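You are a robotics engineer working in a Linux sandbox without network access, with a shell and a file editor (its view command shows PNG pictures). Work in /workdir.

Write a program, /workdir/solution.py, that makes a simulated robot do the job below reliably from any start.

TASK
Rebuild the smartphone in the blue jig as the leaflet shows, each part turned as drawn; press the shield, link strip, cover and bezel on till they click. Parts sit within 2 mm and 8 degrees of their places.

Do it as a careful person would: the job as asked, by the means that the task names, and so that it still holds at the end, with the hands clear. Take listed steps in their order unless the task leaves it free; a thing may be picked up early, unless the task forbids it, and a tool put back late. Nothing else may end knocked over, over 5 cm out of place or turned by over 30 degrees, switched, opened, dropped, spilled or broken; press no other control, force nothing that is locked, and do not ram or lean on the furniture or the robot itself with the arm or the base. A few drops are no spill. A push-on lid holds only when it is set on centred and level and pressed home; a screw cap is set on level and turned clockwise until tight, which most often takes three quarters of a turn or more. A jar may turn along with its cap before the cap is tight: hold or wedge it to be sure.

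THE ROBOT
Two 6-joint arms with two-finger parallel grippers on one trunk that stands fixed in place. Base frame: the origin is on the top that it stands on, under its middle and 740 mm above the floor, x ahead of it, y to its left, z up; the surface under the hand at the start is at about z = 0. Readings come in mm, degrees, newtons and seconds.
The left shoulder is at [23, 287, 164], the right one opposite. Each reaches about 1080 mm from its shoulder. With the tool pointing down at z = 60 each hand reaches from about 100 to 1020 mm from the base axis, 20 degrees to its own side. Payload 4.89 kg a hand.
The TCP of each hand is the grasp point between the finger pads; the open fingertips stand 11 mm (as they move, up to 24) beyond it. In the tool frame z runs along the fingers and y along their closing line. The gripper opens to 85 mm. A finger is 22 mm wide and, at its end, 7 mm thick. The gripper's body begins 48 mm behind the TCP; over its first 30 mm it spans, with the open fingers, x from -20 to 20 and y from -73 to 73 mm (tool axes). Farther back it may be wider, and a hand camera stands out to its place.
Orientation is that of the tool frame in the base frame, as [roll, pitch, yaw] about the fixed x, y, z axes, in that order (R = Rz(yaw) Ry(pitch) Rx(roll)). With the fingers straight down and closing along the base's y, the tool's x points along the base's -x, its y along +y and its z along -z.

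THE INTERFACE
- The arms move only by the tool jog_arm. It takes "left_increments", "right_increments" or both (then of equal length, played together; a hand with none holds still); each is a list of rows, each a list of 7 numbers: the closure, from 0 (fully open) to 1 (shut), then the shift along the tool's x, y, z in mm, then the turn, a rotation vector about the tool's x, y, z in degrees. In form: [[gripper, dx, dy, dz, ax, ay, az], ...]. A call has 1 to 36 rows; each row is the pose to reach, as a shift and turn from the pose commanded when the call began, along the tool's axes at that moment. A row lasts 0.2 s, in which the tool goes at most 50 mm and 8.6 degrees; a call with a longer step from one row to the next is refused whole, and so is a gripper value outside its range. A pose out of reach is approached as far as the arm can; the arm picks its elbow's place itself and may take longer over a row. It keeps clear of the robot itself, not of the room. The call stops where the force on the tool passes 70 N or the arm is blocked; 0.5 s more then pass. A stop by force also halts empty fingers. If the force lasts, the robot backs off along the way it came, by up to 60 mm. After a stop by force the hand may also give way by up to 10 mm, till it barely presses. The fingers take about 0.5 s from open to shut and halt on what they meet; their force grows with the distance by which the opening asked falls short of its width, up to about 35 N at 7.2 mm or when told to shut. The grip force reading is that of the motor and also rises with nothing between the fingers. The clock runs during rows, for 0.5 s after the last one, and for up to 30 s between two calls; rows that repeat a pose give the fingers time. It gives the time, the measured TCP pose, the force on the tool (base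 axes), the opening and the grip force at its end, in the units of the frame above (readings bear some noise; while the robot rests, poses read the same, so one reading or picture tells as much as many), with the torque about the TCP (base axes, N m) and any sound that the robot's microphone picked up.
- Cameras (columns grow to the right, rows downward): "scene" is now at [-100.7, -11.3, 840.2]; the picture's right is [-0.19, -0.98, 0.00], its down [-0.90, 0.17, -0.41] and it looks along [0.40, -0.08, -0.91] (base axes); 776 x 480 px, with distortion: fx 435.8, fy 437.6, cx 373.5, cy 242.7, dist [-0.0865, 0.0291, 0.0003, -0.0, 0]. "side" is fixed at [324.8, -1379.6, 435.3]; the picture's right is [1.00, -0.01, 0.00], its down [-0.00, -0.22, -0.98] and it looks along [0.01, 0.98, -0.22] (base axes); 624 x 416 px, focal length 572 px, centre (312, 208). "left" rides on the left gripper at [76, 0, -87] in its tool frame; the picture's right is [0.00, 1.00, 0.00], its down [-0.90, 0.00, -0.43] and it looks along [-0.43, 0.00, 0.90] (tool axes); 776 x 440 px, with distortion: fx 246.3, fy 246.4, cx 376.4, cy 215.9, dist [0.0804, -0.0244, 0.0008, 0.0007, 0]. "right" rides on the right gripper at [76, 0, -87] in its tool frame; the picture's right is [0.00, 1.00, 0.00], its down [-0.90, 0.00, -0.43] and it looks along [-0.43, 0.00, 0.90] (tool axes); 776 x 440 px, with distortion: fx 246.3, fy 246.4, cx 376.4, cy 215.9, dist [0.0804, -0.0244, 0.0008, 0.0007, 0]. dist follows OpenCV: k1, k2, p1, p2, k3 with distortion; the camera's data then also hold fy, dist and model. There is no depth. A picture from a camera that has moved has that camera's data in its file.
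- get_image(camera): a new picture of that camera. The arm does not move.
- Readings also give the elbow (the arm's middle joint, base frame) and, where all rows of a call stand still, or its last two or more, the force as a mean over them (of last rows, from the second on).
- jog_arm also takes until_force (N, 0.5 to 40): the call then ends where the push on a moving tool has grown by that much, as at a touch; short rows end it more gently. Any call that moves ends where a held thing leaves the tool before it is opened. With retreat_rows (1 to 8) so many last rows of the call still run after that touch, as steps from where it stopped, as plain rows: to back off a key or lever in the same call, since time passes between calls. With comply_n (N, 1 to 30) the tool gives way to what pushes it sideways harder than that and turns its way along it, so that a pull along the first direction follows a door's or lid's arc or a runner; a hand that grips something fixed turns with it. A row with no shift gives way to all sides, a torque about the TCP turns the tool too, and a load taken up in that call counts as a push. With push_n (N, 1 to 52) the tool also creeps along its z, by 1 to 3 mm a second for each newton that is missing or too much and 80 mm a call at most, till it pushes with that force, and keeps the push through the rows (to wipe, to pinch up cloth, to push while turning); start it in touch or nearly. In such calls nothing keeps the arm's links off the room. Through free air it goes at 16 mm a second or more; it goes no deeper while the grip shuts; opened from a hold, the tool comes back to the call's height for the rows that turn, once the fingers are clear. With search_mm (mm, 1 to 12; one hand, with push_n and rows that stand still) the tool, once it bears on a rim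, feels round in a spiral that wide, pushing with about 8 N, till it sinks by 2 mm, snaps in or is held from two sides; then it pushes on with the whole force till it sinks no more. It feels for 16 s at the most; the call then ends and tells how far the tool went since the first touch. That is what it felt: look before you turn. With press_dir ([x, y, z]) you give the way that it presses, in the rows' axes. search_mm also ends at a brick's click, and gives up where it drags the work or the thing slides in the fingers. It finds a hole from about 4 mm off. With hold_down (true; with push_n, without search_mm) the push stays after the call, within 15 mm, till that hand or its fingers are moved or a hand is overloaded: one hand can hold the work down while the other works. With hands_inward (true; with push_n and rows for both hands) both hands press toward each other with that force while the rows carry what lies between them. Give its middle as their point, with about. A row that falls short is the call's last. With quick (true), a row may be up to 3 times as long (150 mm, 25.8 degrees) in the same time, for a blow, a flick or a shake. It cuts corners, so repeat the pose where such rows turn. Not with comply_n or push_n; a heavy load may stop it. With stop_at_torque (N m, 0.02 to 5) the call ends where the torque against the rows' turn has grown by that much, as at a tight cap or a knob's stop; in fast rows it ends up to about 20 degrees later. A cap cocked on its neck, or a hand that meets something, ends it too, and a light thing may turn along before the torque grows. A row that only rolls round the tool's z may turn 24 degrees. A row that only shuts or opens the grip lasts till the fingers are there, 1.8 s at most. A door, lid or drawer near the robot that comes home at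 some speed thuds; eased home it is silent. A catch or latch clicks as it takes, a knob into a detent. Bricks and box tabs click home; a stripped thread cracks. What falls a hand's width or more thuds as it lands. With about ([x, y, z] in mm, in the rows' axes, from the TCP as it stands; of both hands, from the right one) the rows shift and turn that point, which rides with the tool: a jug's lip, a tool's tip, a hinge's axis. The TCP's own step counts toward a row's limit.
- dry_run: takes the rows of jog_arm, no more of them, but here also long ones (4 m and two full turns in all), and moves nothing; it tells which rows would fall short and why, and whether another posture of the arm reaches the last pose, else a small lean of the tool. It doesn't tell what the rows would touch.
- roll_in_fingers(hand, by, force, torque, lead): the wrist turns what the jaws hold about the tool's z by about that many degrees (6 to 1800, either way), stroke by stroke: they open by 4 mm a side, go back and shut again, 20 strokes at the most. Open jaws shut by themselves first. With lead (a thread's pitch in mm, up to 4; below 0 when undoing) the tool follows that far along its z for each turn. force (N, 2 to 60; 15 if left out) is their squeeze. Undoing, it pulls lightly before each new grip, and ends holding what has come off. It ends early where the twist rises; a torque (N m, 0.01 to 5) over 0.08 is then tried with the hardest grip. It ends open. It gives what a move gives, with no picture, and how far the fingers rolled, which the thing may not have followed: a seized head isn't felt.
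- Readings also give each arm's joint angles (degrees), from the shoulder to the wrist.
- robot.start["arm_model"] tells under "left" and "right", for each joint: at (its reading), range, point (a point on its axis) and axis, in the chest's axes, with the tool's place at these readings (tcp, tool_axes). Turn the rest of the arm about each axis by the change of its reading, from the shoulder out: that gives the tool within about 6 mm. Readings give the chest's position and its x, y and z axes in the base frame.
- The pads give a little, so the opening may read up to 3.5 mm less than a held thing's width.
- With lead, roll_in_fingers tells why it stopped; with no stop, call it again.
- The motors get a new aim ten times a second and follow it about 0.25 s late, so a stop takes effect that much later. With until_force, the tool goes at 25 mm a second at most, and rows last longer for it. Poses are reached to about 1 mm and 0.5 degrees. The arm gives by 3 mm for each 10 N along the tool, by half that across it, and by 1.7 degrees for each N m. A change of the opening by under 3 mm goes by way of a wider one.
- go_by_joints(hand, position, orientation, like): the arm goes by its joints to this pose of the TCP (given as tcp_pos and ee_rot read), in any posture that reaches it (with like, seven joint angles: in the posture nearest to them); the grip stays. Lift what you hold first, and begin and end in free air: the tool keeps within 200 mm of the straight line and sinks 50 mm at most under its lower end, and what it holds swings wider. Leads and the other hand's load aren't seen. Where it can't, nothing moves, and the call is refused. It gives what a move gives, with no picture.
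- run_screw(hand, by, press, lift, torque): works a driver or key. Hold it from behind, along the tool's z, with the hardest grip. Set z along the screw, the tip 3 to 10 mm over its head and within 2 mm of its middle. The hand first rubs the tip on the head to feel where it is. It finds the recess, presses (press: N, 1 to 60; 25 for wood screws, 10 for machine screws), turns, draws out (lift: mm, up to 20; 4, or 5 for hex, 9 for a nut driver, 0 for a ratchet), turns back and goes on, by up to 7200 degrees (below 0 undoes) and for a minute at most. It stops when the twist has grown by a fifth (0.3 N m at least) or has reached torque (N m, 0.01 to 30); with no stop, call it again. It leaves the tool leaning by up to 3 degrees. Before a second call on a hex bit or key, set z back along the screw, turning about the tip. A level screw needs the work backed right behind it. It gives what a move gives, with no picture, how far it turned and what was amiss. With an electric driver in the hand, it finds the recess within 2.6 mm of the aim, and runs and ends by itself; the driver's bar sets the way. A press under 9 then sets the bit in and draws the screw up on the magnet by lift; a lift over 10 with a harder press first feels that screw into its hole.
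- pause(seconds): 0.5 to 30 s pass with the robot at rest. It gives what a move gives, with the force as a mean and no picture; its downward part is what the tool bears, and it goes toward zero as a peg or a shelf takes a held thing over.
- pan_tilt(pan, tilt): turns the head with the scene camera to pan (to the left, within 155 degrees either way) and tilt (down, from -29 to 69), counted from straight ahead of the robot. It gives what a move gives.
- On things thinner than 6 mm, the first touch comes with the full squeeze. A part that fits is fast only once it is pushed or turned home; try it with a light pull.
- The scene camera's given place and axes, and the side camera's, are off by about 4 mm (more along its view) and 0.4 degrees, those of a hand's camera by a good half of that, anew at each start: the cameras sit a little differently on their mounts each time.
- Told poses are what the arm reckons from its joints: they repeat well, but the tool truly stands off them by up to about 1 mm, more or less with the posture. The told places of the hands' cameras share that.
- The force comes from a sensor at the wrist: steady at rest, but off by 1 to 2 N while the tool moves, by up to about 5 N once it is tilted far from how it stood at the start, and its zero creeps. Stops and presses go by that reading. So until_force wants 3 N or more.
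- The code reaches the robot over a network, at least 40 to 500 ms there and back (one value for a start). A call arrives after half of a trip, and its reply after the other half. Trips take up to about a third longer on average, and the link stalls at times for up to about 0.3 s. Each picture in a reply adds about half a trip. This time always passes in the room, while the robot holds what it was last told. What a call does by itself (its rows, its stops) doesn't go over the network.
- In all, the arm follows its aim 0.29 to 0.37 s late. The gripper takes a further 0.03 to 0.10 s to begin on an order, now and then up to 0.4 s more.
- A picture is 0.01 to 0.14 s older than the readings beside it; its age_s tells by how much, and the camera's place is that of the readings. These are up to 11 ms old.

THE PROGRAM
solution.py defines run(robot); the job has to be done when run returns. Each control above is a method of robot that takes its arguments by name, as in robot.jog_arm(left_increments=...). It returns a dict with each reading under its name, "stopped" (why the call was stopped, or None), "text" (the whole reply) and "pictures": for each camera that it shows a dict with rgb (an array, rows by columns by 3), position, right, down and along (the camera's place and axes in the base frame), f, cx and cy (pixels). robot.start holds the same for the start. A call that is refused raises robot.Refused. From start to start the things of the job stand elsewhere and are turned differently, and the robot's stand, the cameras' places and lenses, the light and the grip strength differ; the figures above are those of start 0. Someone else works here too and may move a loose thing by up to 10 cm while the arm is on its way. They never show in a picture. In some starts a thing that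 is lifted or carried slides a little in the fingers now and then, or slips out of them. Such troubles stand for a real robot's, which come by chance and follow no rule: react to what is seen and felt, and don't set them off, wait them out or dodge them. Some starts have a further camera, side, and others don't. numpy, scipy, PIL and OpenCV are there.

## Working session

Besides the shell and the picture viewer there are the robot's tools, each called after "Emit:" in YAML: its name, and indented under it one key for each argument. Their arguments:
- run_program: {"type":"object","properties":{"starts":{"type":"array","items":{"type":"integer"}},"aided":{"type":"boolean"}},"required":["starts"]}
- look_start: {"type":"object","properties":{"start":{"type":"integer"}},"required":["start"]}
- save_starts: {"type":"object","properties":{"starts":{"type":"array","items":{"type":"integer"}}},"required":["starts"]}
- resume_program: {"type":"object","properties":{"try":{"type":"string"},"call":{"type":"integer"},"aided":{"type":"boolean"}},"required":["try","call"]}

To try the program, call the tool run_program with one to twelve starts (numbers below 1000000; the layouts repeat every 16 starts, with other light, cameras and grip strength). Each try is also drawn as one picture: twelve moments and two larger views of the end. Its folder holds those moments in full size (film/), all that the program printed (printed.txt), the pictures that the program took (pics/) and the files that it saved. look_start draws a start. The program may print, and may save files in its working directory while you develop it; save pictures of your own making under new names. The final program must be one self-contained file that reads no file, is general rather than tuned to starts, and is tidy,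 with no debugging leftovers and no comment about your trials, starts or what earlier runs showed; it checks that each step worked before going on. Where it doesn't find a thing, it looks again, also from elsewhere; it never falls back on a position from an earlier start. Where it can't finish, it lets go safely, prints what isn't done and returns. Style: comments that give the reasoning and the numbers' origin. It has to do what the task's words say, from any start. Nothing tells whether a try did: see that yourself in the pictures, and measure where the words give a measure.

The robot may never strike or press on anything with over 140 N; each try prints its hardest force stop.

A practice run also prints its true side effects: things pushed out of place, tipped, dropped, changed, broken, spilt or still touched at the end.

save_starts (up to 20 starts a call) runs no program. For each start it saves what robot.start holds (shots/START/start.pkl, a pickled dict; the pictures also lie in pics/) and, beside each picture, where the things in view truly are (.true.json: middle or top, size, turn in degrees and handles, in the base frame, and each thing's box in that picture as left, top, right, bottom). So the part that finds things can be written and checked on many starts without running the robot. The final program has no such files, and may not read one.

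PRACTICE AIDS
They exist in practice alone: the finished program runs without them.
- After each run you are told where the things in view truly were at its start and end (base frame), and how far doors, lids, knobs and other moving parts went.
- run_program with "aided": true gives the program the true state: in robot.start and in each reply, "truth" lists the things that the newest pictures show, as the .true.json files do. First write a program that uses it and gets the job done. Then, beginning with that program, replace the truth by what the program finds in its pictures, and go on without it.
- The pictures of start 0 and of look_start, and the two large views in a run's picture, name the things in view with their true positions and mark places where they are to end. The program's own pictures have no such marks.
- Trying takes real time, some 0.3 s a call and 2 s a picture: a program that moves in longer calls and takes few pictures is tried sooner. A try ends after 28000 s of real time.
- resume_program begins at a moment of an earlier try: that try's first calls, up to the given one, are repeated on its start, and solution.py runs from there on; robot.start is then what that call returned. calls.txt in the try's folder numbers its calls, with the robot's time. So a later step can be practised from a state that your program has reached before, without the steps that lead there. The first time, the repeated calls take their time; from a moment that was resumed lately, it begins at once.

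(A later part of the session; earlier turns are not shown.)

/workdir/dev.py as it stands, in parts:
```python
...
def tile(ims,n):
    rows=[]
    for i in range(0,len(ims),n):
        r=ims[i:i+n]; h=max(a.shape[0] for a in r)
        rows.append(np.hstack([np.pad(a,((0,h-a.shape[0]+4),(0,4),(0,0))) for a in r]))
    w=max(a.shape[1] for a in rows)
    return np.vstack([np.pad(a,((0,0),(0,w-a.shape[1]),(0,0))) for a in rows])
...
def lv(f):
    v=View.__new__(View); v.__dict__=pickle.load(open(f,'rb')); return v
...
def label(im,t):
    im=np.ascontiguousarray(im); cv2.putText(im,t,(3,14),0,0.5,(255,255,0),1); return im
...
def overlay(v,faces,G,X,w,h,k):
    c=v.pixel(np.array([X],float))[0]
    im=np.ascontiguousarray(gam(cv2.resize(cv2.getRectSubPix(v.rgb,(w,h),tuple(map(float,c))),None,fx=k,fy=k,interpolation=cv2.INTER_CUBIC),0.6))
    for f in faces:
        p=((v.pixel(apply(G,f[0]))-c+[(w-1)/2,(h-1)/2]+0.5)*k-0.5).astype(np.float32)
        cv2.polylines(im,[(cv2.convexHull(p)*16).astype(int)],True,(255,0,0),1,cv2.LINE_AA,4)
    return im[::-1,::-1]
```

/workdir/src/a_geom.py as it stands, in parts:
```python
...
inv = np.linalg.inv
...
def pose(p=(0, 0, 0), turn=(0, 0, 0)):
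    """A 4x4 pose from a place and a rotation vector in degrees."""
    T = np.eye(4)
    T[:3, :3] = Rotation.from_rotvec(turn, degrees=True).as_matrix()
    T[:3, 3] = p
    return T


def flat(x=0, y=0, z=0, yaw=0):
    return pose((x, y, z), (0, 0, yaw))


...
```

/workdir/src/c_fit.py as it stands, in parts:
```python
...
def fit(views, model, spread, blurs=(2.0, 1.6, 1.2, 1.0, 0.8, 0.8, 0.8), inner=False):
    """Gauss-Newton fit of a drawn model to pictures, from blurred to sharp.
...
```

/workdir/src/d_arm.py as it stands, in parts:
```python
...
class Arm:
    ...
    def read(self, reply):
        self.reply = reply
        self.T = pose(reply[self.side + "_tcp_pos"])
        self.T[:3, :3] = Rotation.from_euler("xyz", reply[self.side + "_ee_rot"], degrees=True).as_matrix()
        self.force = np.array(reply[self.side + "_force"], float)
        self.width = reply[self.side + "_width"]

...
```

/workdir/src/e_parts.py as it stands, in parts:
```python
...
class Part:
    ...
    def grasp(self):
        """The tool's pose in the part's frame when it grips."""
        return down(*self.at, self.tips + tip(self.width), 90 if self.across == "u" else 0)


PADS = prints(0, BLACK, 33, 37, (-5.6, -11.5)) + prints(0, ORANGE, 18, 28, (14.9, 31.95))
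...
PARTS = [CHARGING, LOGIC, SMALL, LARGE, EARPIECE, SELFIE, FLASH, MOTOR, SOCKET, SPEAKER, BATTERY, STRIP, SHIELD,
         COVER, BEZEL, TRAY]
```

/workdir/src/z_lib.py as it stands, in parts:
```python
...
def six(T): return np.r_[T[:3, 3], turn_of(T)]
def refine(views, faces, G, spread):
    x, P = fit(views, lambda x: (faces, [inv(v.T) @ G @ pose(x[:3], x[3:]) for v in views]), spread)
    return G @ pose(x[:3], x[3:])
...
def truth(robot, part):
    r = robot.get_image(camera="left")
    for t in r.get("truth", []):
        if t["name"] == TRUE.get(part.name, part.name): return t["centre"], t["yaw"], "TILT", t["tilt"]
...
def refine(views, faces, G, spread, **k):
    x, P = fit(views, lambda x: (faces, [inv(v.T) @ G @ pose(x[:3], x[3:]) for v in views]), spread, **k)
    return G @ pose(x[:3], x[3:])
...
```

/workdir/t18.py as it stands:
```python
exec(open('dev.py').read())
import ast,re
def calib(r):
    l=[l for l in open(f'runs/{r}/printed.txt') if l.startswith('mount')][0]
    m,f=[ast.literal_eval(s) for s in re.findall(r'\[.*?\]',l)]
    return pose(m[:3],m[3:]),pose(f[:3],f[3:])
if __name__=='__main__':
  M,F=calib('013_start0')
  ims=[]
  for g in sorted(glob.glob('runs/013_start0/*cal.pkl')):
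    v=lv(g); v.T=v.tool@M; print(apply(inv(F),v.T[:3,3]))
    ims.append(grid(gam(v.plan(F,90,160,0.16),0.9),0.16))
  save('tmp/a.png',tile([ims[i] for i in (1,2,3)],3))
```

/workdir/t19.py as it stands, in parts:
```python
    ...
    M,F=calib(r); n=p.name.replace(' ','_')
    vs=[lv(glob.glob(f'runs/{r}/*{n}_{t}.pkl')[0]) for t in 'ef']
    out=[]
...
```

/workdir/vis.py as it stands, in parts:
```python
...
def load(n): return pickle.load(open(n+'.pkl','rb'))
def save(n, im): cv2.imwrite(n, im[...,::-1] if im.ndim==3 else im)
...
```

Emit:
run_program:
  starts: [0,16,32,48]
  aided: true

```text
start 0: the program crashed; ended at 400 s after 249 calls; force stops 0; side effects: none; picture: runs/014_start0/film.png
truly, at the start (base frame, mm): large camera middle [285.0, 204.0, 16.0], turned -56.0 degrees; small camera middle [219.0, 167.0, 16.0], turned -60.0 degrees; selfie camera middle [255.0, 123.0, 15.0], turned -56.0 degrees; flash module middle [283.0, 74.0, 15.0], turned -65.0 degrees; earpiece middle [340.0, 107.0, 15.0], turned -59.0 degrees; loudspeaker middle [231.0, -352.0, 15.0], turned -82.0 degrees; headphone socket middle [252.0, -278.0, 15.0], turned -88.0 degrees; flat battery middle [372.0, -245.0, 15.0], turned -81.0 degrees; charging board middle [185.0, -291.0, 15.0], turned -84.0 degrees; logic board middle [313.0, 155.0, 15.0], turned -56.0 degrees; sim tray middle [161.0, 58.0, 14.0], turned -60.0 degrees; steel shield middle [229.0, 43.0, 14.0], turned -60.0 degrees; link strip middle [278.0, -226.0, 14.0], turned -85.0 degrees; back cover middle [345.0, -342.0, 15.0], turned -85.0 degrees; camera bezel middle [148.0, 126.0, 15.0], turned -60.0 degrees; smartphone leaflet middle [589.0, -69.0, 133.0], turned -100.0 degrees
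truly, at the end (base frame, mm): large camera middle [381.0, -60.0, 27.0], turned -90.0 degrees; small camera middle [363.0, -60.0, 28.0], turned -98.0 degrees; selfie camera middle [385.0, -78.0, 26.0], turned -93.0 degrees; flash module middle [370.0, -76.0, 27.0], turned -104.0 degrees; loudspeaker middle [231.0, -352.0, 15.0], turned -82.0 degrees; headphone socket middle [252.0, -278.0, 15.0], turned -88.0 degrees; flat battery middle [372.0, -245.0, 15.0], turned -81.0 degrees; charging board middle [271.0, -86.0, 25.0], turned -90.0 degrees; logic board middle [359.0, -90.0, 25.0], turned -90.0 degrees; sim tray middle [161.0, 58.0, 14.0], turned -60.0 degrees; steel shield middle [229.0, 43.0, 14.0], turned -60.0 degrees; link strip middle [278.0, -226.0, 14.0], turned -85.0 degrees; back cover middle [345.0, -342.0, 15.0], turned -85.0 degrees; camera bezel middle [148.0, 126.0, 15.0], turned -60.0 degrees; smartphone frame middle [327.0, -80.0, 23.0], turned -90.0 degrees; smartphone leaflet middle [589.0, -69.0, 133.0], turned -100.0 degrees
3 [-0.1  0.   0.8] off [-0.21  1.05 -1.39]
 in hand b [-1.8   0.31] 9.9
 in hand c [-1.81  0.3 ] 9.9
 in hand d [-1.95  0.33] 9.9
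 trim [0.08 0.19 0.49] force [-0.1  0.3  2.9] at [-0.34 -0.93  4.7   0.41 -0.29  3.32]
 sound None
 seated e [ 0.77  1.86 -0.79  8.13 -4.38 -2.26] ([385.0, -95.0, 25.0], -91.0, 'TILT', 0)
 wiggle True [15.53 57.31  3.51] [ 0.1 -1.3  1.7] -> [14.92 57.95  2.92] [ 0.9 -0.3  3.7] None None
 seated f [ 0.79  2.03 -0.63  9.   -6.2  -2.93] ([385.0, -95.0, 25.0], -90.0, 'TILT', 0)
selfie camera at [255.2  123.02  13.1    0.     0.   -55.63]
 grip 11.2 9.2 [-0.2 -0.2  0.1] off [-0.21 -0.55 -0.37]
 in hand b [-1.6   0.32] 11.2
 in hand c [-1.63  0.31] 11.2
 in hand d [-1.62  0.36] 11.2
 trim [-0.12 -0.06  0.1 ] force [-0.4 -0.3  3.1] at [ 0.56 -0.67  4.47  0.6   1.4   0.01]
 sound None
 seated e [ 3.33 -0.06  1.94  5.16 -6.83 -6.04] ([384.0, -77.0, 26.0], -94.0, 'TILT', 10)
 wiggle True [-4.   57.01  4.94] [-0.2 -1.2  1.3] -> [-4.55 57.17  4.51] [0.8 0.5 2.8] None None
 seated f [-1.37  2.56 -2.29 14.21 23.68  8.54] ([384.0, -79.0, 26.0], -94.0, 'TILT', 11)
flash at [282.81  74.17  13.1   -0.     0.   -64.67]
 grip 11.2 9.0 [-0.5 -0.2  0.2] off [ 0.01  0.38 -1.48]
 in hand b [-1.    0.23] 11.2
 in hand c [-0.99  0.25] 11.2
 in hand d [-0.82  0.36] 11.2
 trim [-0.28  0.64 -1.52] force [-1.  -0.2  3. ] at [ 1.91 -0.51  7.4   0.5   4.3  -0.1 ]
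 sound None
Traceback (most recent call last):
  File "solution.py", line 561, in run
    check(L, part, "e")
    ~~~~~^^^^^^^^^^^^^^
  File "solution.py", line 530, in check
    L.go(F @ down(u + 110 * s, min(v + 30, 60), 42, 90), F[2, 3] + 42); views.append(keep(L, part.name + " " + tag + "lr"[s > 0]))
    ~~~~^^^^^^^^^^^^^^^^^^^^^^^^^^^^^^^^^^^^^^^^^^^^^^^^^^^^^^^^^^^^^^
  File "solution.py", line 294, in go
    stopped = self.play(self.route(T, over))
  File "solution.py", line 259, in play
    self.read(self.robot.jog_arm(**self.rows(poses[k:k + 36]), **options))
              ~~~~~~~~~~~~~~~~~~^^^^^^^^^^^^^^^^^^^^^^^^^^^^^^^^^^^^^^^^^
Refused: row 2 steps farther than a row can; nothing moved

start 16: the program crashed; ended at 125 s after 74 calls; force stops 0; side effects: none; picture: runs/014_start16/film.png
truly, at the start (base frame, mm): large camera middle [285.0, 204.0, 16.0], turned -56.0 degrees; small camera middle [219.0, 167.0, 16.0], turned -60.0 degrees; selfie camera middle [255.0, 123.0, 15.0], turned -56.0 degrees; flash module middle [283.0, 74.0, 15.0], turned -65.0 degrees; earpiece middle [340.0, 107.0, 15.0], turned -59.0 degrees; loudspeaker middle [231.0, -352.0, 15.0], turned -82.0 degrees; headphone socket middle [252.0, -278.0, 15.0], turned -88.0 degrees; flat battery middle [372.0, -245.0, 15.0], turned -81.0 degrees; charging board middle [185.0, -291.0, 15.0], turned -84.0 degrees; logic board middle [313.0, 155.0, 15.0], turned -56.0 degrees; sim tray middle [161.0, 58.0, 14.0], turned -60.0 degrees; steel shield middle [229.0, 43.0, 14.0], turned -60.0 degrees; link strip middle [278.0, -226.0, 14.0], turned -85.0 degrees; back cover middle [345.0, -342.0, 15.0], turned -85.0 degrees; camera bezel middle [148.0, 126.0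, 15.0], turned -60.0 degrees; smartphone leaflet middle [589.0, -69.0, 133.0], turned -100.0 degrees
truly, at the end (base frame, mm): large camera middle [285.0, 204.0, 16.0], turned -56.0 degrees; small camera middle [219.0, 167.0, 16.0], turned -60.0 degrees; selfie camera middle [255.0, 123.0, 15.0], turned -56.0 degrees; flash module middle [283.0, 74.0, 15.0], turned -65.0 degrees; earpiece middle [340.0, 107.0, 15.0], turned -59.0 degrees; loudspeaker middle [231.0, -352.0, 15.0], turned -82.0 degrees; headphone socket middle [252.0, -278.0, 15.0], turned -88.0 degrees; flat battery middle [372.0, -245.0, 15.0], turned -81.0 degrees; charging board middle [270.0, -86.0, 25.0], turned -90.0 degrees; logic board middle [359.0, -89.0, 26.0], turned -91.0 degrees; sim tray middle [161.0, 58.0, 14.0], turned -60.0 degrees; steel shield middle [229.0, 43.0, 14.0], turned -60.0 degrees; link strip middle [278.0, -226.0, 14.0], turned -85.0 degrees; back cover middle [345.0, -342.0, 15.0], turned -85.0 degrees; camera bezel middle [148.0, 126.0, 15.0], turned -60.0 degrees; smartphone frame middle [327.0, -80.0, 23.0], turned -90.0 degrees
feel floor True 0.2 [-0.4  0.1  0.8]
mount [72.61122954438366, 0.7274171945585304, -84.10088620198523, -19.813839657093727, -19.901737758527258, 88.41631507853961] frame [327.0221547250124, -80.2582290152655, 23.200000000000003, -0.0, -0.0, -90.00898585285886]
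[[-0.04 -0.04  0.03  0.05  0.01 -0.12]
 [ 0.11 -0.09  0.   -0.02  0.04  0.05]
 [-0.07  0.05 -0.04  0.08  0.01 -0.07]]
charging board at [ 185.18 -290.91   13.1    -0.     -0.    -83.57]
 grip 12.6 10.3 [ 0.2 -0.2  0.8] off [ 0.35 -0.27 -0.26]
 in hand b [-1.42 -0.04] 12.6
 in hand c [-1.46 -0.05] 12.6
 in hand d [-1.27 -0.02] 12.6
 trim [ 0.1  -0.2   0.16] force [-0.8  0.   0.5] at [ 1.23  0.36  5.2  -0.33 -1.09 -2.89]
 sound None
 seated e [-0.2  -0.76  0.72  2.45  1.24  0.89] ([270.0, -86.0, 25.0], -89.0, 'TILT', 0)
 wiggle True [  6.63 -55.91   1.76] [-0.4 -0.1  2.3] -> [  6.02 -55.74   1.53] [0.3 0.7 4.1] None None
 seated f [-0.28 -0.24  0.38  2.47  0.99  0.85] ([271.0, -86.0, 25.0], -90.0, 'TILT', 0)
logic board at [313.14 155.11  13.1    0.     0.   -56.23]
 grip 35.5 6.4 [-0.4  0.   0.8] off [ 0.59  0.01 -0.59]
 in hand b [-0.72  0.22] 35.5
 in hand c [-0.72  0.22] 35.5
 in hand d [-0.68  0.2 ] 35.5
 trim [ 0.33  0.44 -0.44] force [0.2 0.2 2. ] at [ 0.57  0.66  5.23  2.49  3.34 -3.06]
 sound None
Traceback (most recent call last):
  File "solution.py", line 561, in run
    check(L, part, "e")
    ~~~~~^^^^^^^^^^^^^^
  File "solution.py", line 530, in check
    L.go(F @ down(u + 110 * s, min(v + 30, 60), 42, 90), F[2, 3] + 42); views.append(keep(L, part.name + " " + tag + "lr"[s > 0]))
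    ~~~~^^^^^^^^^^^^^^^^^^^^^^^^^^^^^^^^^^^^^^^^^^^^^^^^^^^^^^^^^^^^^^
  File "solution.py", line 294, in go
    stopped = self.play(self.route(T, over))
  File "solution.py", line 259, in play
    self.read(self.robot.jog_arm(**self.rows(poses[k:k + 36]), **options))
              ~~~~~~~~~~~~~~~~~~^^^^^^^^^^^^^^^^^^^^^^^^^^^^^^^^^^^^^^^^^
Refused: row 2 steps farther than a row can; nothing moved

start 32: the program crashed; ended at 126 s after 74 calls; force stops 0; side effects: none; picture: runs/014_start32/film.png
truly, at the start (base frame, mm): large camera middle [285.0, 204.0, 16.0], turned -56.0 degrees; small camera middle [219.0, 167.0, 16.0], turned -60.0 degrees; selfie camera middle [255.0, 123.0, 15.0], turned -56.0 degrees; flash module middle [283.0, 74.0, 15.0], turned -65.0 degrees; earpiece middle [340.0, 107.0, 15.0], turned -59.0 degrees; vibration motor middle [306.0, -273.0, 15.0], turned -86.0 degrees; loudspeaker middle [231.0, -352.0, 15.0], turned -82.0 degrees; headphone socket middle [252.0, -278.0, 15.0], turned -88.0 degrees; flat battery middle [372.0, -245.0, 15.0], turned -81.0 degrees; charging board middle [185.0, -291.0, 15.0], turned -84.0 degrees; logic board middle [313.0, 155.0, 15.0], turned -56.0 degrees; sim tray middle [161.0, 58.0, 14.0], turned -60.0 degrees; steel shield middle [229.0, 43.0, 14.0], turned -60.0 degrees; link strip middle [278.0, -226.0, 14.0], turned -85.0 degrees; back cover middle [345.0, -342.0, 15.0], turned -85.0 degrees; camera bezel middle [148.0, 126.0, 15.0], turned -60.0 degrees
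truly, at the end (base frame, mm): large camera middle [285.0, 204.0, 16.0], turned -56.0 degrees; small camera middle [219.0, 167.0, 16.0], turned -60.0 degrees; selfie camera middle [255.0, 123.0, 15.0], turned -56.0 degrees; flash module middle [283.0, 74.0, 15.0], turned -65.0 degrees; earpiece middle [340.0, 107.0, 15.0], turned -59.0 degrees; loudspeaker middle [231.0, -352.0, 15.0], turned -82.0 degrees; headphone socket middle [252.0, -278.0, 15.0], turned -88.0 degrees; flat battery middle [372.0, -245.0, 15.0], turned -81.0 degrees; charging board middle [270.0, -86.0, 25.0], turned -90.0 degrees; logic board middle [358.0, -90.0, 26.0], turned -88.0 degrees; sim tray middle [161.0, 58.0, 14.0], turned -60.0 degrees; steel shield middle [229.0, 43.0, 14.0], turned -60.0 degrees; link strip middle [278.0, -226.0, 14.0], turned -85.0 degrees; back cover middle [345.0, -342.0, 15.0], turned -85.0 degrees; camera bezel middle [148.0, 126.0, 15.0], turned -60.0 degrees; smartphone frame middle [327.0, -80.0, 23.0], turned -90.0 degrees
feel floor True 0.2 [-0.1 -0.6  0.7]
mount [74.44786871299944, -1.7074924921420847, -84.91976525552688, -20.159338927457437, -19.37653017825306, 88.38894528435897] frame [326.3099333353551, -80.1202779141836, 23.200000000000003, -0.0, -0.0, -90.0954330387621]
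[[-0.34 -0.06  0.05 -0.14  0.05 -0.25]
 [ 0.18  0.01 -0.07  0.07 -0.02  0.32]
 [-0.1  -0.03  0.04 -0.04  0.   -0.11]]
charging board at [ 184.24 -290.89   13.1    -0.     -0.    -83.64]
 grip 12.5 8.7 [ 0.1  0.3 -0.3] off [-0.17  0.36  0.14]
 in hand b [-1.64 -0.17] 12.5
 in hand c [-1.68 -0.2 ] 12.5
 in hand d [-1.48 -0.13] 12.5
 trim [0.08 0.07 0.36] force [ 0.3 -0.3 -0.2] at [-0.91 -0.24  4.6   0.9   0.4  -0.11]
 sound None
 seated e [-0.97 -0.17  0.81  4.28  3.74 -0.01] ([270.0, -85.0, 26.0], -91.0, 'TILT', 3)
 wiggle True [  6.43 -55.91   2.23] [ 0.  -0.2  1. ] -> [  6.63 -55.67   0.84] [1.1 1.3 4.7] None None
 seated f [-0.62 -0.48  0.34  1.86  1.59  0.86] ([270.0, -86.0, 25.0], -90.0, 'TILT', 0)
logic board at [312.68 154.99  13.1   -0.    -0.   -56.36]
 grip 35.7 5.1 [ 0.4 -0.3 -0.2] off [-1.27  0.72 -1.18]
 in hand b [-1.49  0.16] 35.7
 in hand c [-1.51  0.17] 35.7
 in hand d [-1.49  0.16] 35.7
 trim [0.6  0.27 0.03] force [-0.9  0.6  6.2] at [ 1.59 -1.31  5.35  4.    0.2   2.99]
 sound None
Traceback (most recent call last):
  File "solution.py", line 561, in run
    check(L, part, "e")
    ~~~~~^^^^^^^^^^^^^^
  File "solution.py", line 530, in check
    L.go(F @ down(u + 110 * s, min(v + 30, 60), 42, 90), F[2, 3] + 42); views.append(keep(L, part.name + " " + tag + "lr"[s > 0]))
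    ~~~~^^^^^^^^^^^^^^^^^^^^^^^^^^^^^^^^^^^^^^^^^^^^^^^^^^^^^^^^^^^^^^
  File "solution.py", line 294, in go
    stopped = self.play(self.route(T, over))
  File "solution.py", line 259, in play
    self.read(self.robot.jog_arm(**self.rows(poses[k:k + 36]), **options))
              ~~~~~~~~~~~~~~~~~~^^^^^^^^^^^^^^^^^^^^^^^^^^^^^^^^^^^^^^^^^
Refused: row 2 steps farther than a row can; nothing moved

start 48: the program crashed; ended at 132 s after 74 calls; force stops 0; side effects: none; picture: runs/014_start48/film.png
truly, at the start (base frame, mm): large camera middle [285.0, 204.0, 16.0], turned -56.0 degrees; small camera middle [219.0, 166.0, 16.0], turned -60.0 degrees; selfie camera middle [255.0, 123.0, 15.0], turned -56.0 degrees; flash module middle [283.0, 74.0, 15.0], turned -65.0 degrees; earpiece middle [341.0, 106.0, 15.0], turned -59.0 degrees; loudspeaker middle [231.0, -353.0, 15.0], turned -82.0 degrees; headphone socket middle [252.0, -278.0, 15.0], turned -88.0 degrees; flat battery middle [372.0, -245.0, 15.0], turned -81.0 degrees; charging board middle [185.0, -291.0, 15.0], turned -84.0 degrees; logic board middle [313.0, 155.0, 15.0], turned -56.0 degrees; sim tray middle [161.0, 58.0, 14.0], turned -60.0 degrees; steel shield middle [229.0, 43.0, 14.0], turned -60.0 degrees; link strip middle [277.0, -226.0, 14.0], turned -85.0 degrees; back cover middle [345.0, -342.0, 15.0], turned -85.0 degrees; camera bezel middle [148.0, 126.0, 15.0], turned -60.0 degrees; smartphone leaflet middle [589.0, -69.0, 133.0], turned -100.0 degrees
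truly, at the end (base frame, mm): large camera middle [285.0, 204.0, 16.0], turned -56.0 degrees; small camera middle [219.0, 166.0, 16.0], turned -60.0 degrees; selfie camera middle [255.0, 123.0, 15.0], turned -56.0 degrees; flash module middle [283.0, 74.0, 15.0], turned -65.0 degrees; earpiece middle [341.0, 106.0, 15.0], turned -59.0 degrees; loudspeaker middle [231.0, -353.0, 15.0], turned -82.0 degrees; headphone socket middle [252.0, -278.0, 15.0], turned -88.0 degrees; flat battery middle [372.0, -245.0, 15.0], turned -81.0 degrees; charging board middle [270.0, -86.0, 25.0], turned -90.0 degrees; logic board middle [359.0, -89.0, 26.0], turned -90.0 degrees; sim tray middle [161.0, 58.0, 14.0], turned -60.0 degrees; steel shield middle [229.0, 43.0, 14.0], turned -60.0 degrees; link strip middle [277.0, -226.0, 14.0], turned -85.0 degrees; back cover middle [345.0, -342.0, 15.0], turned -85.0 degrees; camera bezel middle [148.0, 126.0, 15.0], turned -60.0 degrees; smartphone frame middle [327.0, -80.0, 23.0], turned -90.0 degrees
feel floor True -0.2 [0.4 0.2 0. ]
mount [71.57047332764573, -1.7644162923651265, -85.90998399247273, -19.884272833104085, -19.586084843233, 88.7384728415086] frame [327.14316877551835, -79.8112382770074, 22.800000000000004, -0.0, -0.0, -90.07954001238322]
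[[ 0.22 -0.12 -0.    0.09  0.04  0.02]
 [ 0.12  0.03 -0.04 -0.05  0.03 -0.06]
 [-0.11 -0.06  0.08 -0.08  0.04 -0.08]]
charging board at [ 185.06 -290.69   13.1     0.     -0.    -83.42]
 grip 12.2 4.7 [-0.2 -0.1  0.3] off [-0.21 -0.02  0.54]
 in hand b [-1.   -0.22] 12.2
 in hand c [-1.07 -0.21] 12.2
 in hand d [-0.87 -0.17] 12.2
 trim [ 0.01 -0.07 -0.04] force [0.3 0.  0. ] at [1.37 0.4  4.6  0.3  0.01 3.38]
 sound None
 seated e [ 0.22  0.05  1.73  2.68 -2.67  2.37] ([271.0, -87.0, 27.0], -88.0, 'TILT', 4)
 wiggle True [  6.46 -55.96   3.45] [ 0.4 -0.4  1.4] -> [  6.15 -55.57   1.27] [1.9 0.2 4.4] None None
 seated f [-0.53 -1.06  0.19 -0.92  2.04  0.89] ([270.0, -86.0, 25.0], -90.0, 'TILT', 0)
logic board at [313.18 155.22  13.1    0.     0.   -56.37]
 grip 35.7 3.1 [-0.1 -0.3  0. ] off [ 0.03  0.39 -2.8 ]
 in hand b [-0.39  0.11] 35.7
 in hand c [-0.4   0.11] 35.7
 in hand d [-0.37  0.1 ] 35.7
 trim [0.35 0.61 0.44] force [0.  1.5 4.5] at [-0.34 -0.02  6.56  0.35  2.01  2.77]
 sound None
Traceback (most recent call last):
  File "solution.py", line 561, in run
    check(L, part, "e")
    ~~~~~^^^^^^^^^^^^^^
  File "solution.py", line 530, in check
    L.go(F @ down(u + 110 * s, min(v + 30, 60), 42, 90), F[2, 3] + 42); views.append(keep(L, part.name + " " + tag + "lr"[s > 0]))
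    ~~~~^^^^^^^^^^^^^^^^^^^^^^^^^^^^^^^^^^^^^^^^^^^^^^^^^^^^^^^^^^^^^^
  File "solution.py", line 297, in go
    raise Trouble(f"the {self.side} hand did not get to {T[:3, 3].round()}: {stopped}")
<run_path>.Trouble: the left hand did not get to [387.  21.  65.]: None
```

```bash
cd /workdir; head -75 runs/014_start0/printed.txt | cut -c1-150; ls runs/014_start0/*.pkl | wc -l
```

```text
feel floor True -0.1 [0.2 0.  0.9]
mount [78.04183107891912, 0.3358353226140828, -84.83211329265605, -19.997737864762954, -21.25271287197244, 88.11916475200651] frame [326.9228229829682
[[-0.22 -0.01  0.01  0.07  0.03 -0.19]
 [-0.22 -0.04 -0.   -0.02  0.    0.2 ]
 [-0.14 -0.11  0.   -0.01  0.02  0.26]]
charging board at [ 184.95 -290.2    13.1    -0.      0.    -83.9 ]
 grip 12.5 7.3 [ 0.2 -0.2  0.5] off [-0.85  0.25  0.44]
 in hand b [-1.78  0.12] 12.5
 in hand c [-1.82  0.11] 12.5
 in hand d [-1.57  0.15] 12.5
 trim [-0.1  -0.14  0.03] force [-0.2 -0.4  0.4] at [-0.14  0.09  4.62 -0.2  -1.4  -0.08]
 sound None
 seated e [ 0.99 -0.46  1.09  2.04 -1.07  0.69] ([271.0, -86.0, 25.0], -90.0, 'TILT', 0)
 wiggle True [  6.47 -55.59   1.53] [-0.1 -1.   1.7] -> [  5.98 -55.44   1.04] [1.4 0.4 5.2] None None
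 seated f [ 1.12 -0.96  0.79 -1.95 -2.03  0.58] ([270.0, -86.0, 25.0], -90.0, 'TILT', 0)
logic board at [313.03 155.6   13.1    0.     0.   -56.54]
 grip 35.6 5.6 [ 0.3 -0.2  0.1] off [-0.69  0.66 -0.57]
 in hand b [-0.22  0.47] 35.6
 in hand c [-0.21  0.47] 35.6
 in hand d [-0.12  0.44] 35.6
 trim [0.28 0.51 0.47] force [-1.4  0.   3.1] at [ 1.04 -1.68  4.3   1.45  1.74  3.1 ]
 sound None
 seated e [ 1.34 -0.81  1.42 -0.83 -0.31 -0.4 ] ([358.0, -90.0, 25.0], -90.0, 'TILT', 0)
 wiggle True [ 9.91 31.82  3.13] [ 0.3 -1.3  1.2] -> [ 9.11 31.92  2.53] [ 1.2 -0.6  3. ] None None
 seated f [ 1.45 -0.74  0.99  0.24 -1.03 -0.37] ([358.0, -89.0, 25.0], -90.0, 'TILT', 0)
small camera at [218.67 166.56  13.1    0.    -0.   -60.35]
 grip 12.9 9.9 [-0.1  0.   0.1] off [-1.52 -0.07 -0.75]
 in hand b [-1.12  0.65] 12.9
 in hand c [-1.03  0.64] 12.9
 in hand d [-1.05  0.41] 12.9
 trim [0.04 0.06 0.94] force [-0.5 -0.3  2.4] at [ 0.98 -0.44  3.91  0.4   0.4   0.02]
 sound None
 seated e [ 1.4  -1.08 -0.61  2.54 -7.07  1.37] ([366.0, -61.0, 26.0], -90.0, 'TILT', 0)
 wiggle True [-19.08  38.35   4.83] [ 0.  -0.9  1.2] -> [-19.28  38.69   4.44] [-0.1 -0.8  3.5] None None
 seated f [ 0.49 -0.61 -0.84  1.82 -4.62  0.93] ([366.0, -60.0, 26.0], -90.0, 'TILT', 0)
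large camera at [284.76 204.04  13.1   -0.     0.   -56.12]
 grip 15.2 9.9 [ 0.2 -0.2  0.6] off [-1.01 -0.42 -1.13]
 in hand b [-0.65 -0.05] 15.2
 in hand c [-0.66 -0.04] 15.2
 in hand d [-0.25 -0.03] 15.2
 trim [ 0.02 -0.26  1.44] force [0.3 1.2 3. ] at [-0.13 -1.51  3.79 -1.2  -0.8  -0.07]
 sound None
 seated e [ -0.73  -2.     0.93 -11.81   8.47   5.98] ([381.0, -60.0, 28.0], -92.0, 'TILT', 18)
 wiggle True [-18.81  55.56   6.71] [ 0.2 -1.   1.6] -> [-19.41  55.61   4.82] [1.2 0.1 5.1] None None
 seated f [ 0.82 -2.46  1.32 -3.61 -0.66 -5.67] ([380.0, -60.0, 27.0], -90.0, 'TILT', 8)
earpiece at [340.28 106.84  13.1    0.     0.   -59.36]
 grip 9.9 20.3 [-0.1  0.   0.8] off [-0.21  1.05 -1.39]
 in hand b [-1.8   0.31] 9.9
 in hand c [-1.81  0.3 ] 9.9
 in hand d [-1.95  0.33] 9.9
 trim [0.08 0.19 0.49] force [-0.1  0.3  2.9] at [-0.34 -0.93  4.7   0.41 -0.29  3.32]
 sound None
 seated e [ 0.77  1.86 -0.79  8.13 -4.38 -2.26] ([385.0, -95.0, 25.0], -91.0, 'TILT', 0)
 wiggle True [15.53 57.31  3.51] [ 0.1 -1.3  1.7] -> [14.92 57.95  2.92] [ 0.9 -0.3  3.7] None None
 seated f [ 0.79  2.03 -0.63  9.   -6.2  -2.93] ([385.0, -95.0, 25.0], -90.0, 'TILT', 0)
selfie camera at [255.2  123.02  13.1    0.     0.   -55.63]
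 grip 11.2 9.2 [-0.2 -0.2  0.1] off [-0.21 -0.55 -0.37]
 in hand b [-1.6   0.32] 11.2
 in hand c [-1.63  0.31] 11.2
 in hand d [-1.62  0.36] 11.2
 trim [-0.12 -0.06  0.1 ] force [-0.4 -0.3  3.1] at [ 0.56 -0.67  4.47  0.6   1.4   0.01]
 sound None
 seated e [ 3.33 -0.06  1.94  5.16 -6.83 -6.04] ([384.0, -77.0, 26.0], -94.0, 'TILT', 10)
 wiggle True [-4.   57.01  4.94] [-0.2 -1.2  1.3] -> [-4.55 57.17  4.51] [0.8 0.5 2.8] None None
 seated f [-1.37  2.56 -2.29 14.21 23.68  8.54] ([384.0, -79.0, 26.0], -94.0, 'TILT', 11)
flash at [282.81  74.17  13.1   -0.     0.   -64.67]
 grip 11.2 9.0 [-0.5 -0.2  0.2] off [ 0.01  0.38 -1.48]
 in hand b [-1.    0.23] 11.2
 in hand c [-0.99  0.25] 11.2
 in hand d [-0.82  0.36] 11.2
 trim [-0.28  0.64 -1.52] force [-1.  -0.2  3. ] at [ 1.91 -0.51  7.4   0.5   4.3  -0.1 ]
 sound None
Traceback (most recent call last):
58
```

```bash
cd /workdir; cat > t20.py <<'E'
exec(open('t18.py').read().split('if __name__')[0])
r='014_start0'; M,F=calib(r); ims=[]
for p in (PARTS[0],PARTS[1],PARTS[2],PARTS[3],PARTS[4],PARTS[5]):
    n=p.name.replace(' ','_')
    for t in ('fl','fr'):
        v=lv(glob.glob(f'runs/{r}/*{n}_{t}.pkl')[0]); G=F@p.seat
        ims.append(label(overlay(v,p.faces,G,G[:3,3],84,64,5),n+t))
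save('tmp/a.png',tile(ims,4))
E
python3 t20.py
```

```text
(no output)
```

View /workdir/tmp/a.png

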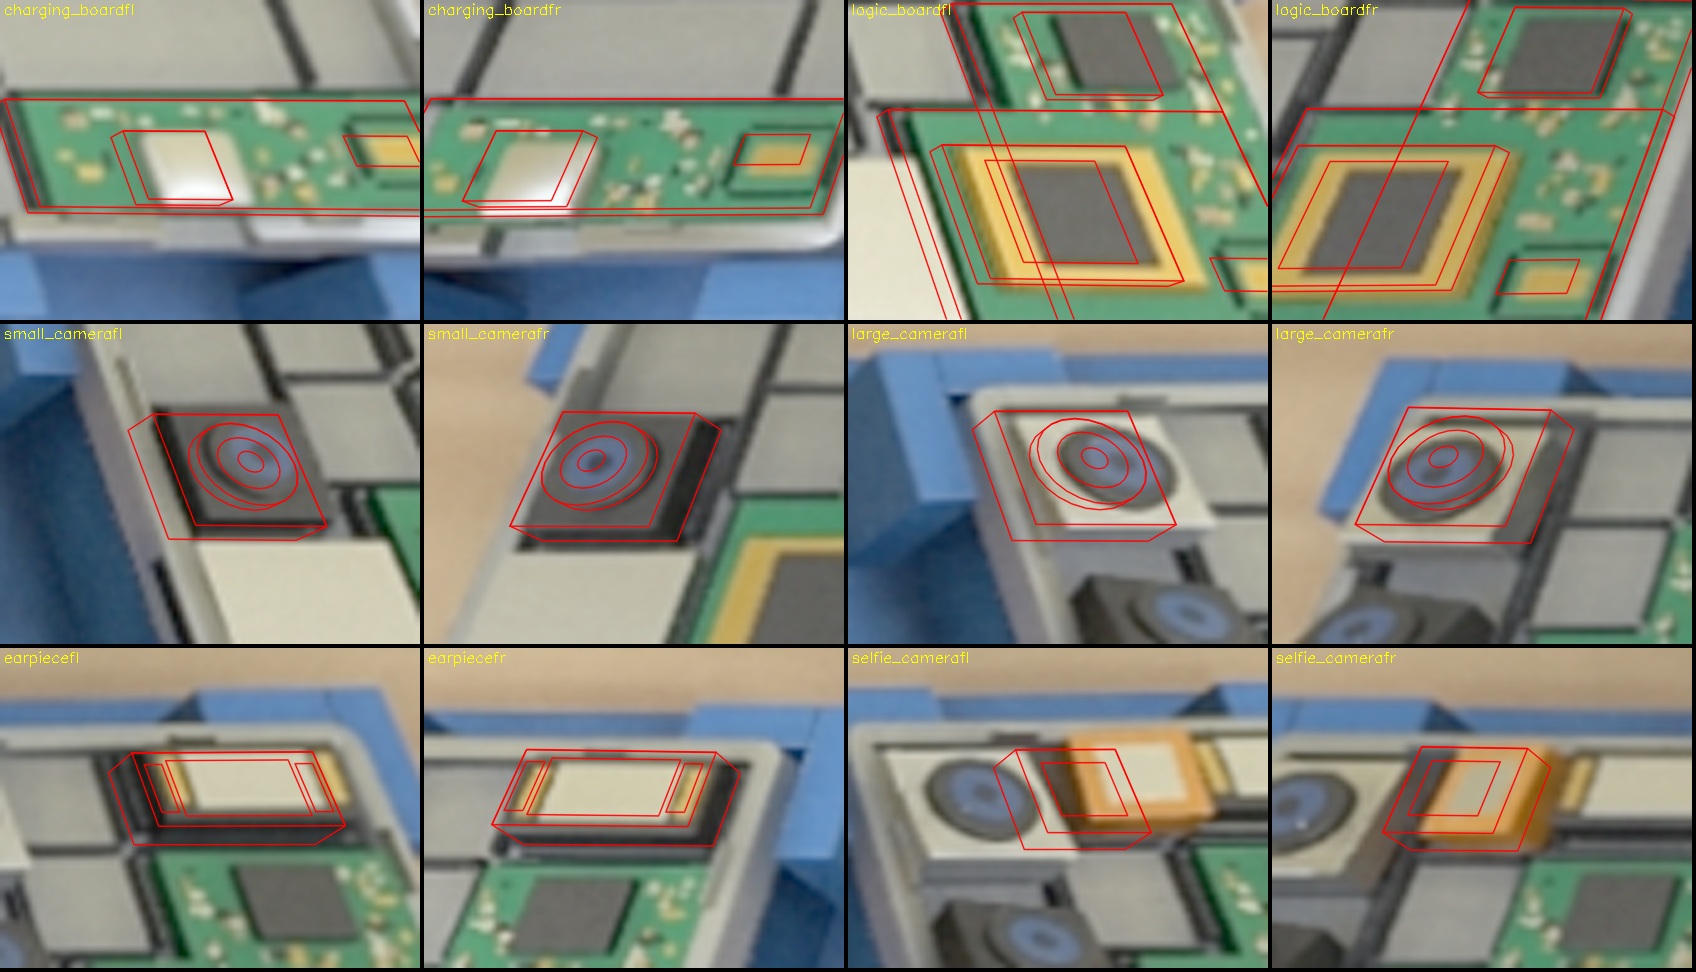

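```bash
cd /workdir; cat > t21.py <<'E'
exec(open('t18.py').read().split('if __name__')[0])
for r in ('014_start0','014_start16','014_start32','014_start48'):
    M,F=calib(r)
    views=[lv(g) for g in sorted(glob.glob(f'runs/{r}/*cal.pkl'))+sorted(glob.glob(f'runs/{r}/*charging_board_e?.pkl'))]
    x,P=fit(views,lambda x:(PADS,[inv(v.tool@M@pose(x[:3],x[3:6]))@F@flat(x[6],x[7],0,x[8]) for v in views]),[3,3,3,1,1,1,5,5,5],(3,2,1.5,1,.8,.8,.8))
    M2=M@pose(x[:3],x[3:6]); F2=F@flat(x[6],x[7],0,x[8]); print(r,x,M2[:3,3]-M[:3,3])
    for v in views: v.T=v.tool@M2
    print(np.array([six(inv(F2)@refine([v],PADS,F2,[2,2,1e-3,1e-3,1e-3,2])[0])[[0,1,5]] for v in views]).T)
    pickle.dump((M2,F2),open(f'tmp/{r}.pkl','wb'))
    for p in PARTS[:7]:
        n=p.name.replace(' ','_'); g=glob.glob(f'runs/{r}/*{n}_a.pkl')
        if not g: continue
        a=lv(g[0]); b=lv(glob.glob(f'runs/{r}/*{n}_b.pkl')[0])
        t=a.truth[{"flash": "flash module"}.get(p.name,p.name)]; G=flat(*t['centre'][:2],13.1,t['yaw'])
        out=[]
        for m in (M,M2):
            a.T=a.tool@m; b.T=b.tool@m
            Ga=refine([a],p.faces,G,[3,3,.001,.001,.001,3])[0]
            H=inv(b.tool)@Ga; nom=inv(p.grasp()); H[1,3],H[:3,:3]=nom[1,3],nom[:3,:3]
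            y,_=fit([b],lambda x:(p.faces,[inv(m)@pose((0,x[1],x[0]))@H]),[2,1],inner=True); out.append(y)
        print('  ',n,*out)
E
python3 t21.py
```

```text
014_start0 [-1.6   0.65  0.4   0.35  0.68  0.26  0.01  0.02  0.04] [-0.76 -1.6   0.05]
[[-0.28  0.02  0.04 -0.25 -0.01 -0.03  0.65 -0.34]
 [-0.45 -0.06  0.03  0.   -0.01  0.16  0.11  0.05]
 [-0.05 -0.07  0.   -0.2   0.04  0.   -0.63  0.44]]
   charging_board [-1.78  0.12] [-1.41 -0.08]
   logic_board [-0.22  0.47] [0.22 0.26]
   small_camera [-1.11  0.65] [-0.65  0.48]
   large_camera [-0.65 -0.05] [-0.28 -0.25]
   earpiece [-1.81  0.31] [-1.46  0.06]
   selfie_camera [-1.6   0.32] [-1.24  0.1 ]
   flash [-1.    0.23] [-0.67  0.02]
014_start16 [-0.24  0.25  0.15  0.13  0.08  0.11 -0.01  0.01 -0.06] [-0.29 -0.25  0.03]
[[ 0.05 -0.04  0.04 -0.05 -0.01 -0.07  0.13 -0.33]
 [ 0.02 -0.09  0.02 -0.05  0.03  0.15  0.1  -0.12]
 [-0.08  0.05 -0.02  0.07  0.01 -0.14  0.15 -0.07]]
   charging_board [-1.42 -0.04] [-1.32 -0.15]
   logic_board [-0.72  0.22] [-0.56  0.13]
014_start32 [ 0.46 -0.14 -0.05 -0.07 -0.21 -0.03 -0.01 -0.   -0.06] [0.15 0.46 0.01]
[[-0.28 -0.07  0.04 -0.08  0.06 -0.26 -0.25  0.12]
 [ 0.19  0.01 -0.08  0.   -0.02  0.37  0.16  0.08]
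 [-0.09 -0.03  0.02  0.02 -0.   -0.04  0.21 -0.21]]
   charging_board [-1.64 -0.17] [-1.71 -0.13]
   logic_board [-1.49  0.16] [-1.55  0.19]
014_start48 [ 0.42 -0.11  0.   -0.05 -0.16 -0.09  0.    0.01  0.02] [0.1  0.42 0.04]
[[ 0.17 -0.13 -0.01  0.1   0.04  0.04  0.08 -0.07]
 [ 0.11  0.03 -0.04 -0.04  0.04 -0.08 -0.08 -0.03]
 [-0.08 -0.08  0.07 -0.02  0.03 -0.02  0.06 -0.15]]
   charging_board [-1.   -0.22] [-1.02 -0.12]
   logic_board [-0.39  0.11] [-0.4   0.21]
```

```bash
cd /workdir; cat > t22.py <<'E'
exec(open('t18.py').read().split('if __name__')[0])
for r in ('014_start0','014_start16','014_start32','014_start48'):
    M,F=pickle.load(open(f'tmp/{r}.pkl','rb'))
    views=[lv(g) for g in sorted(glob.glob(f'runs/{r}/*cal.pkl'))+sorted(glob.glob(f'runs/{r}/*charging_board_[ef]?.pkl'))]
    print(r, views[0].K[[0,1,0,1],[0,1,2,2]], views[0].dist, views[0].rgb.shape)
    for v in views: v.T=v.tool@M
    # free pose of each view: shows whether the lens model or the arm is to blame
    for v in views:
        G,P=refine([v],PADS,F,[3,3,3,3,3,3],blurs=(1.5,1,.8,.8,.8,.8,.8))
        print('  ',six(inv(F)@v.T)[:3], six(inv(F)@G))
E
python3 t22.py
```

```text
014_start0 [246.3 246.4 376.4 215.9] [ 0.08 -0.02  0.    0.    0.  ] (440, 776, 3)
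   [  1.22 -87.57 119.45] [-0.29 -0.68  0.42  0.42 -0.28 -0.04]
   [  1.94 -12.28 119.75] [-0.   -0.13 -0.39  0.6  -0.63 -0.11]
   [-11.68   8.61 120.28] [ 0.01 -0.1  -0.37  0.3  -0.77  0.03]
   [-77.08   8.59 120.08] [-0.48  0.05  0.43 -0.02 -0.13 -0.13]
   [ 12.09  11.51 119.59] [-0.02 -0.05 -0.34 -0.06  0.25  0.03]
   [ 77.49  11.18 119.29] [-0.15  0.15 -0.19  0.01  0.47  0.06]
   [-102.9  -103.39  126.42] [-0.21 -0.39  1.04  0.67 -0.06  0.01]
   [ 116.6  -103.72  127.05] [-0.49  0.23 -0.15  0.51  0.03  0.08]
   [-101.17 -103.55  125.81] [ 0.05 -0.41  1.14  0.66  0.02 -0.01]
   [ 118.58 -104.12  125.52] [-0.24  0.47 -0.84  1.06  0.22 -0.33]
014_start16 [246.3 246.4 376.4 215.9] [ 0.08 -0.02  0.    0.    0.  ] (440, 776, 3)
   [ -0.52 -82.3  119.25] [ 0.05  0.07 -0.08  0.05 -0.14 -0.11]
   [ -0.97  -7.5  118.95] [-0.01 -0.11  0.06  0.28  0.63  0.03]
   [ -7.58  10.27 119.28] [ 0.03 -0.04 -0.08  0.35 -0.1  -0.03]
   [-72.48  10.07 119.18] [ 0.07 -0.14 -0.22  0.53  0.7   0.2 ]
   [  7.11   9.67 119.3 ] [-0.04  0.04  0.2   0.11 -1.    0.06]
   [ 72.11   9.35 119.  ] [-0.24  0.03 -0.41 -0.08 -0.85 -0.11]
   [-104.53  -98.38  126.27] [ 0.47  0.34 -0.43 -0.07 -0.09  0.11]
   [116.55 -98.4  125.57] [-0.58  0.03 -0.29 -0.3   0.08  0.16]
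   [-103.45  -99.43  125.05] [ 0.46  0.6  -1.25 -0.07 -0.16  0.14]
   [116.55 -99.25 125.45] [-0.38  0.42  0.03 -0.13  0.2   0.03]
014_start32 [246.3 246.4 376.4 215.9] [ 0.08 -0.02  0.    0.    0.  ] (440, 776, 3)
   [  1.04 -83.11 120.03] [-0.28  0.33 -0.38 -0.36  0.   -0.11]
   [  1.44  -8.51 119.73] [-0.11  0.03  0.01 -0.4  -0.87 -0.  ]
   [ -9.14   9.45 119.61] [ 0.05 -0.14  0.01  0.61  0.37 -0.02]
   [-74.74   9.17 119.51] [ 0.17 -0.08 -0.36  0.42  0.48  0.13]
   [ 10.21  11.81 119.48] [ 0.04  0.01  0.27  0.11 -0.9   0.03]
   [ 74.96  12.19 119.15] [-0.41  0.28 -0.28  0.08 -0.77 -0.16]
   [-102.62 -100.24  126.84] [ 0.56  0.8  -1.04  0.01 -0.04  0.18]
   [ 117.88 -100.95  126.64] [-0.57  0.51 -0.75 -0.21  0.17 -0.03]
   [-102.45 -101.69  125.67] [ 1.22  0.56 -1.26 -0.05 -0.19  0.05]
   [ 117.55 -101.21  125.37] [ 0.11 -0.02 -0.23 -0.6  -0.02  0.19]
014_start48 [246.3 246.4 376.4 215.9] [ 0.08 -0.02  0.    0.    0.  ] (440, 776, 3)
   [  1.01 -82.12 120.97] [ 0.17  0.12 -0.05 -0.12 -0.05 -0.08]
   [  1.24  -7.32 121.27] [-0.14  0.03  0.15  0.07 -0.35 -0.07]
   [ -7.14   8.45 121.24] [-0.01 -0.09 -0.09  0.26  0.12  0.05]
   [-71.84   8.48 120.74] [ 0.21 -0.08 -0.16  0.29  0.51  0.03]
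   [  6.34  10.55 120.77] [ 0.02  0.01 -0.09  0.04 -0.63  0.05]
   [ 71.14  11.07 120.91] [-0.19 -0.17 -0.47 -0.17 -0.46  0.04]
   [-102.87  -98.22  127.57] [ 0.2   0.01 -0.17 -0.06  0.03  0.06]
   [116.73 -97.7  127.57] [-0.76  0.43 -0.72  0.22  0.24 -0.19]
   [-102.42  -97.67  125.85] [ 0.77 -0.22 -0.78 -0.07 -0.14 -0.02]
   [117.38 -98.35 126.25] [-0.56  0.29 -0.59  0.16  0.28 -0.13]
```

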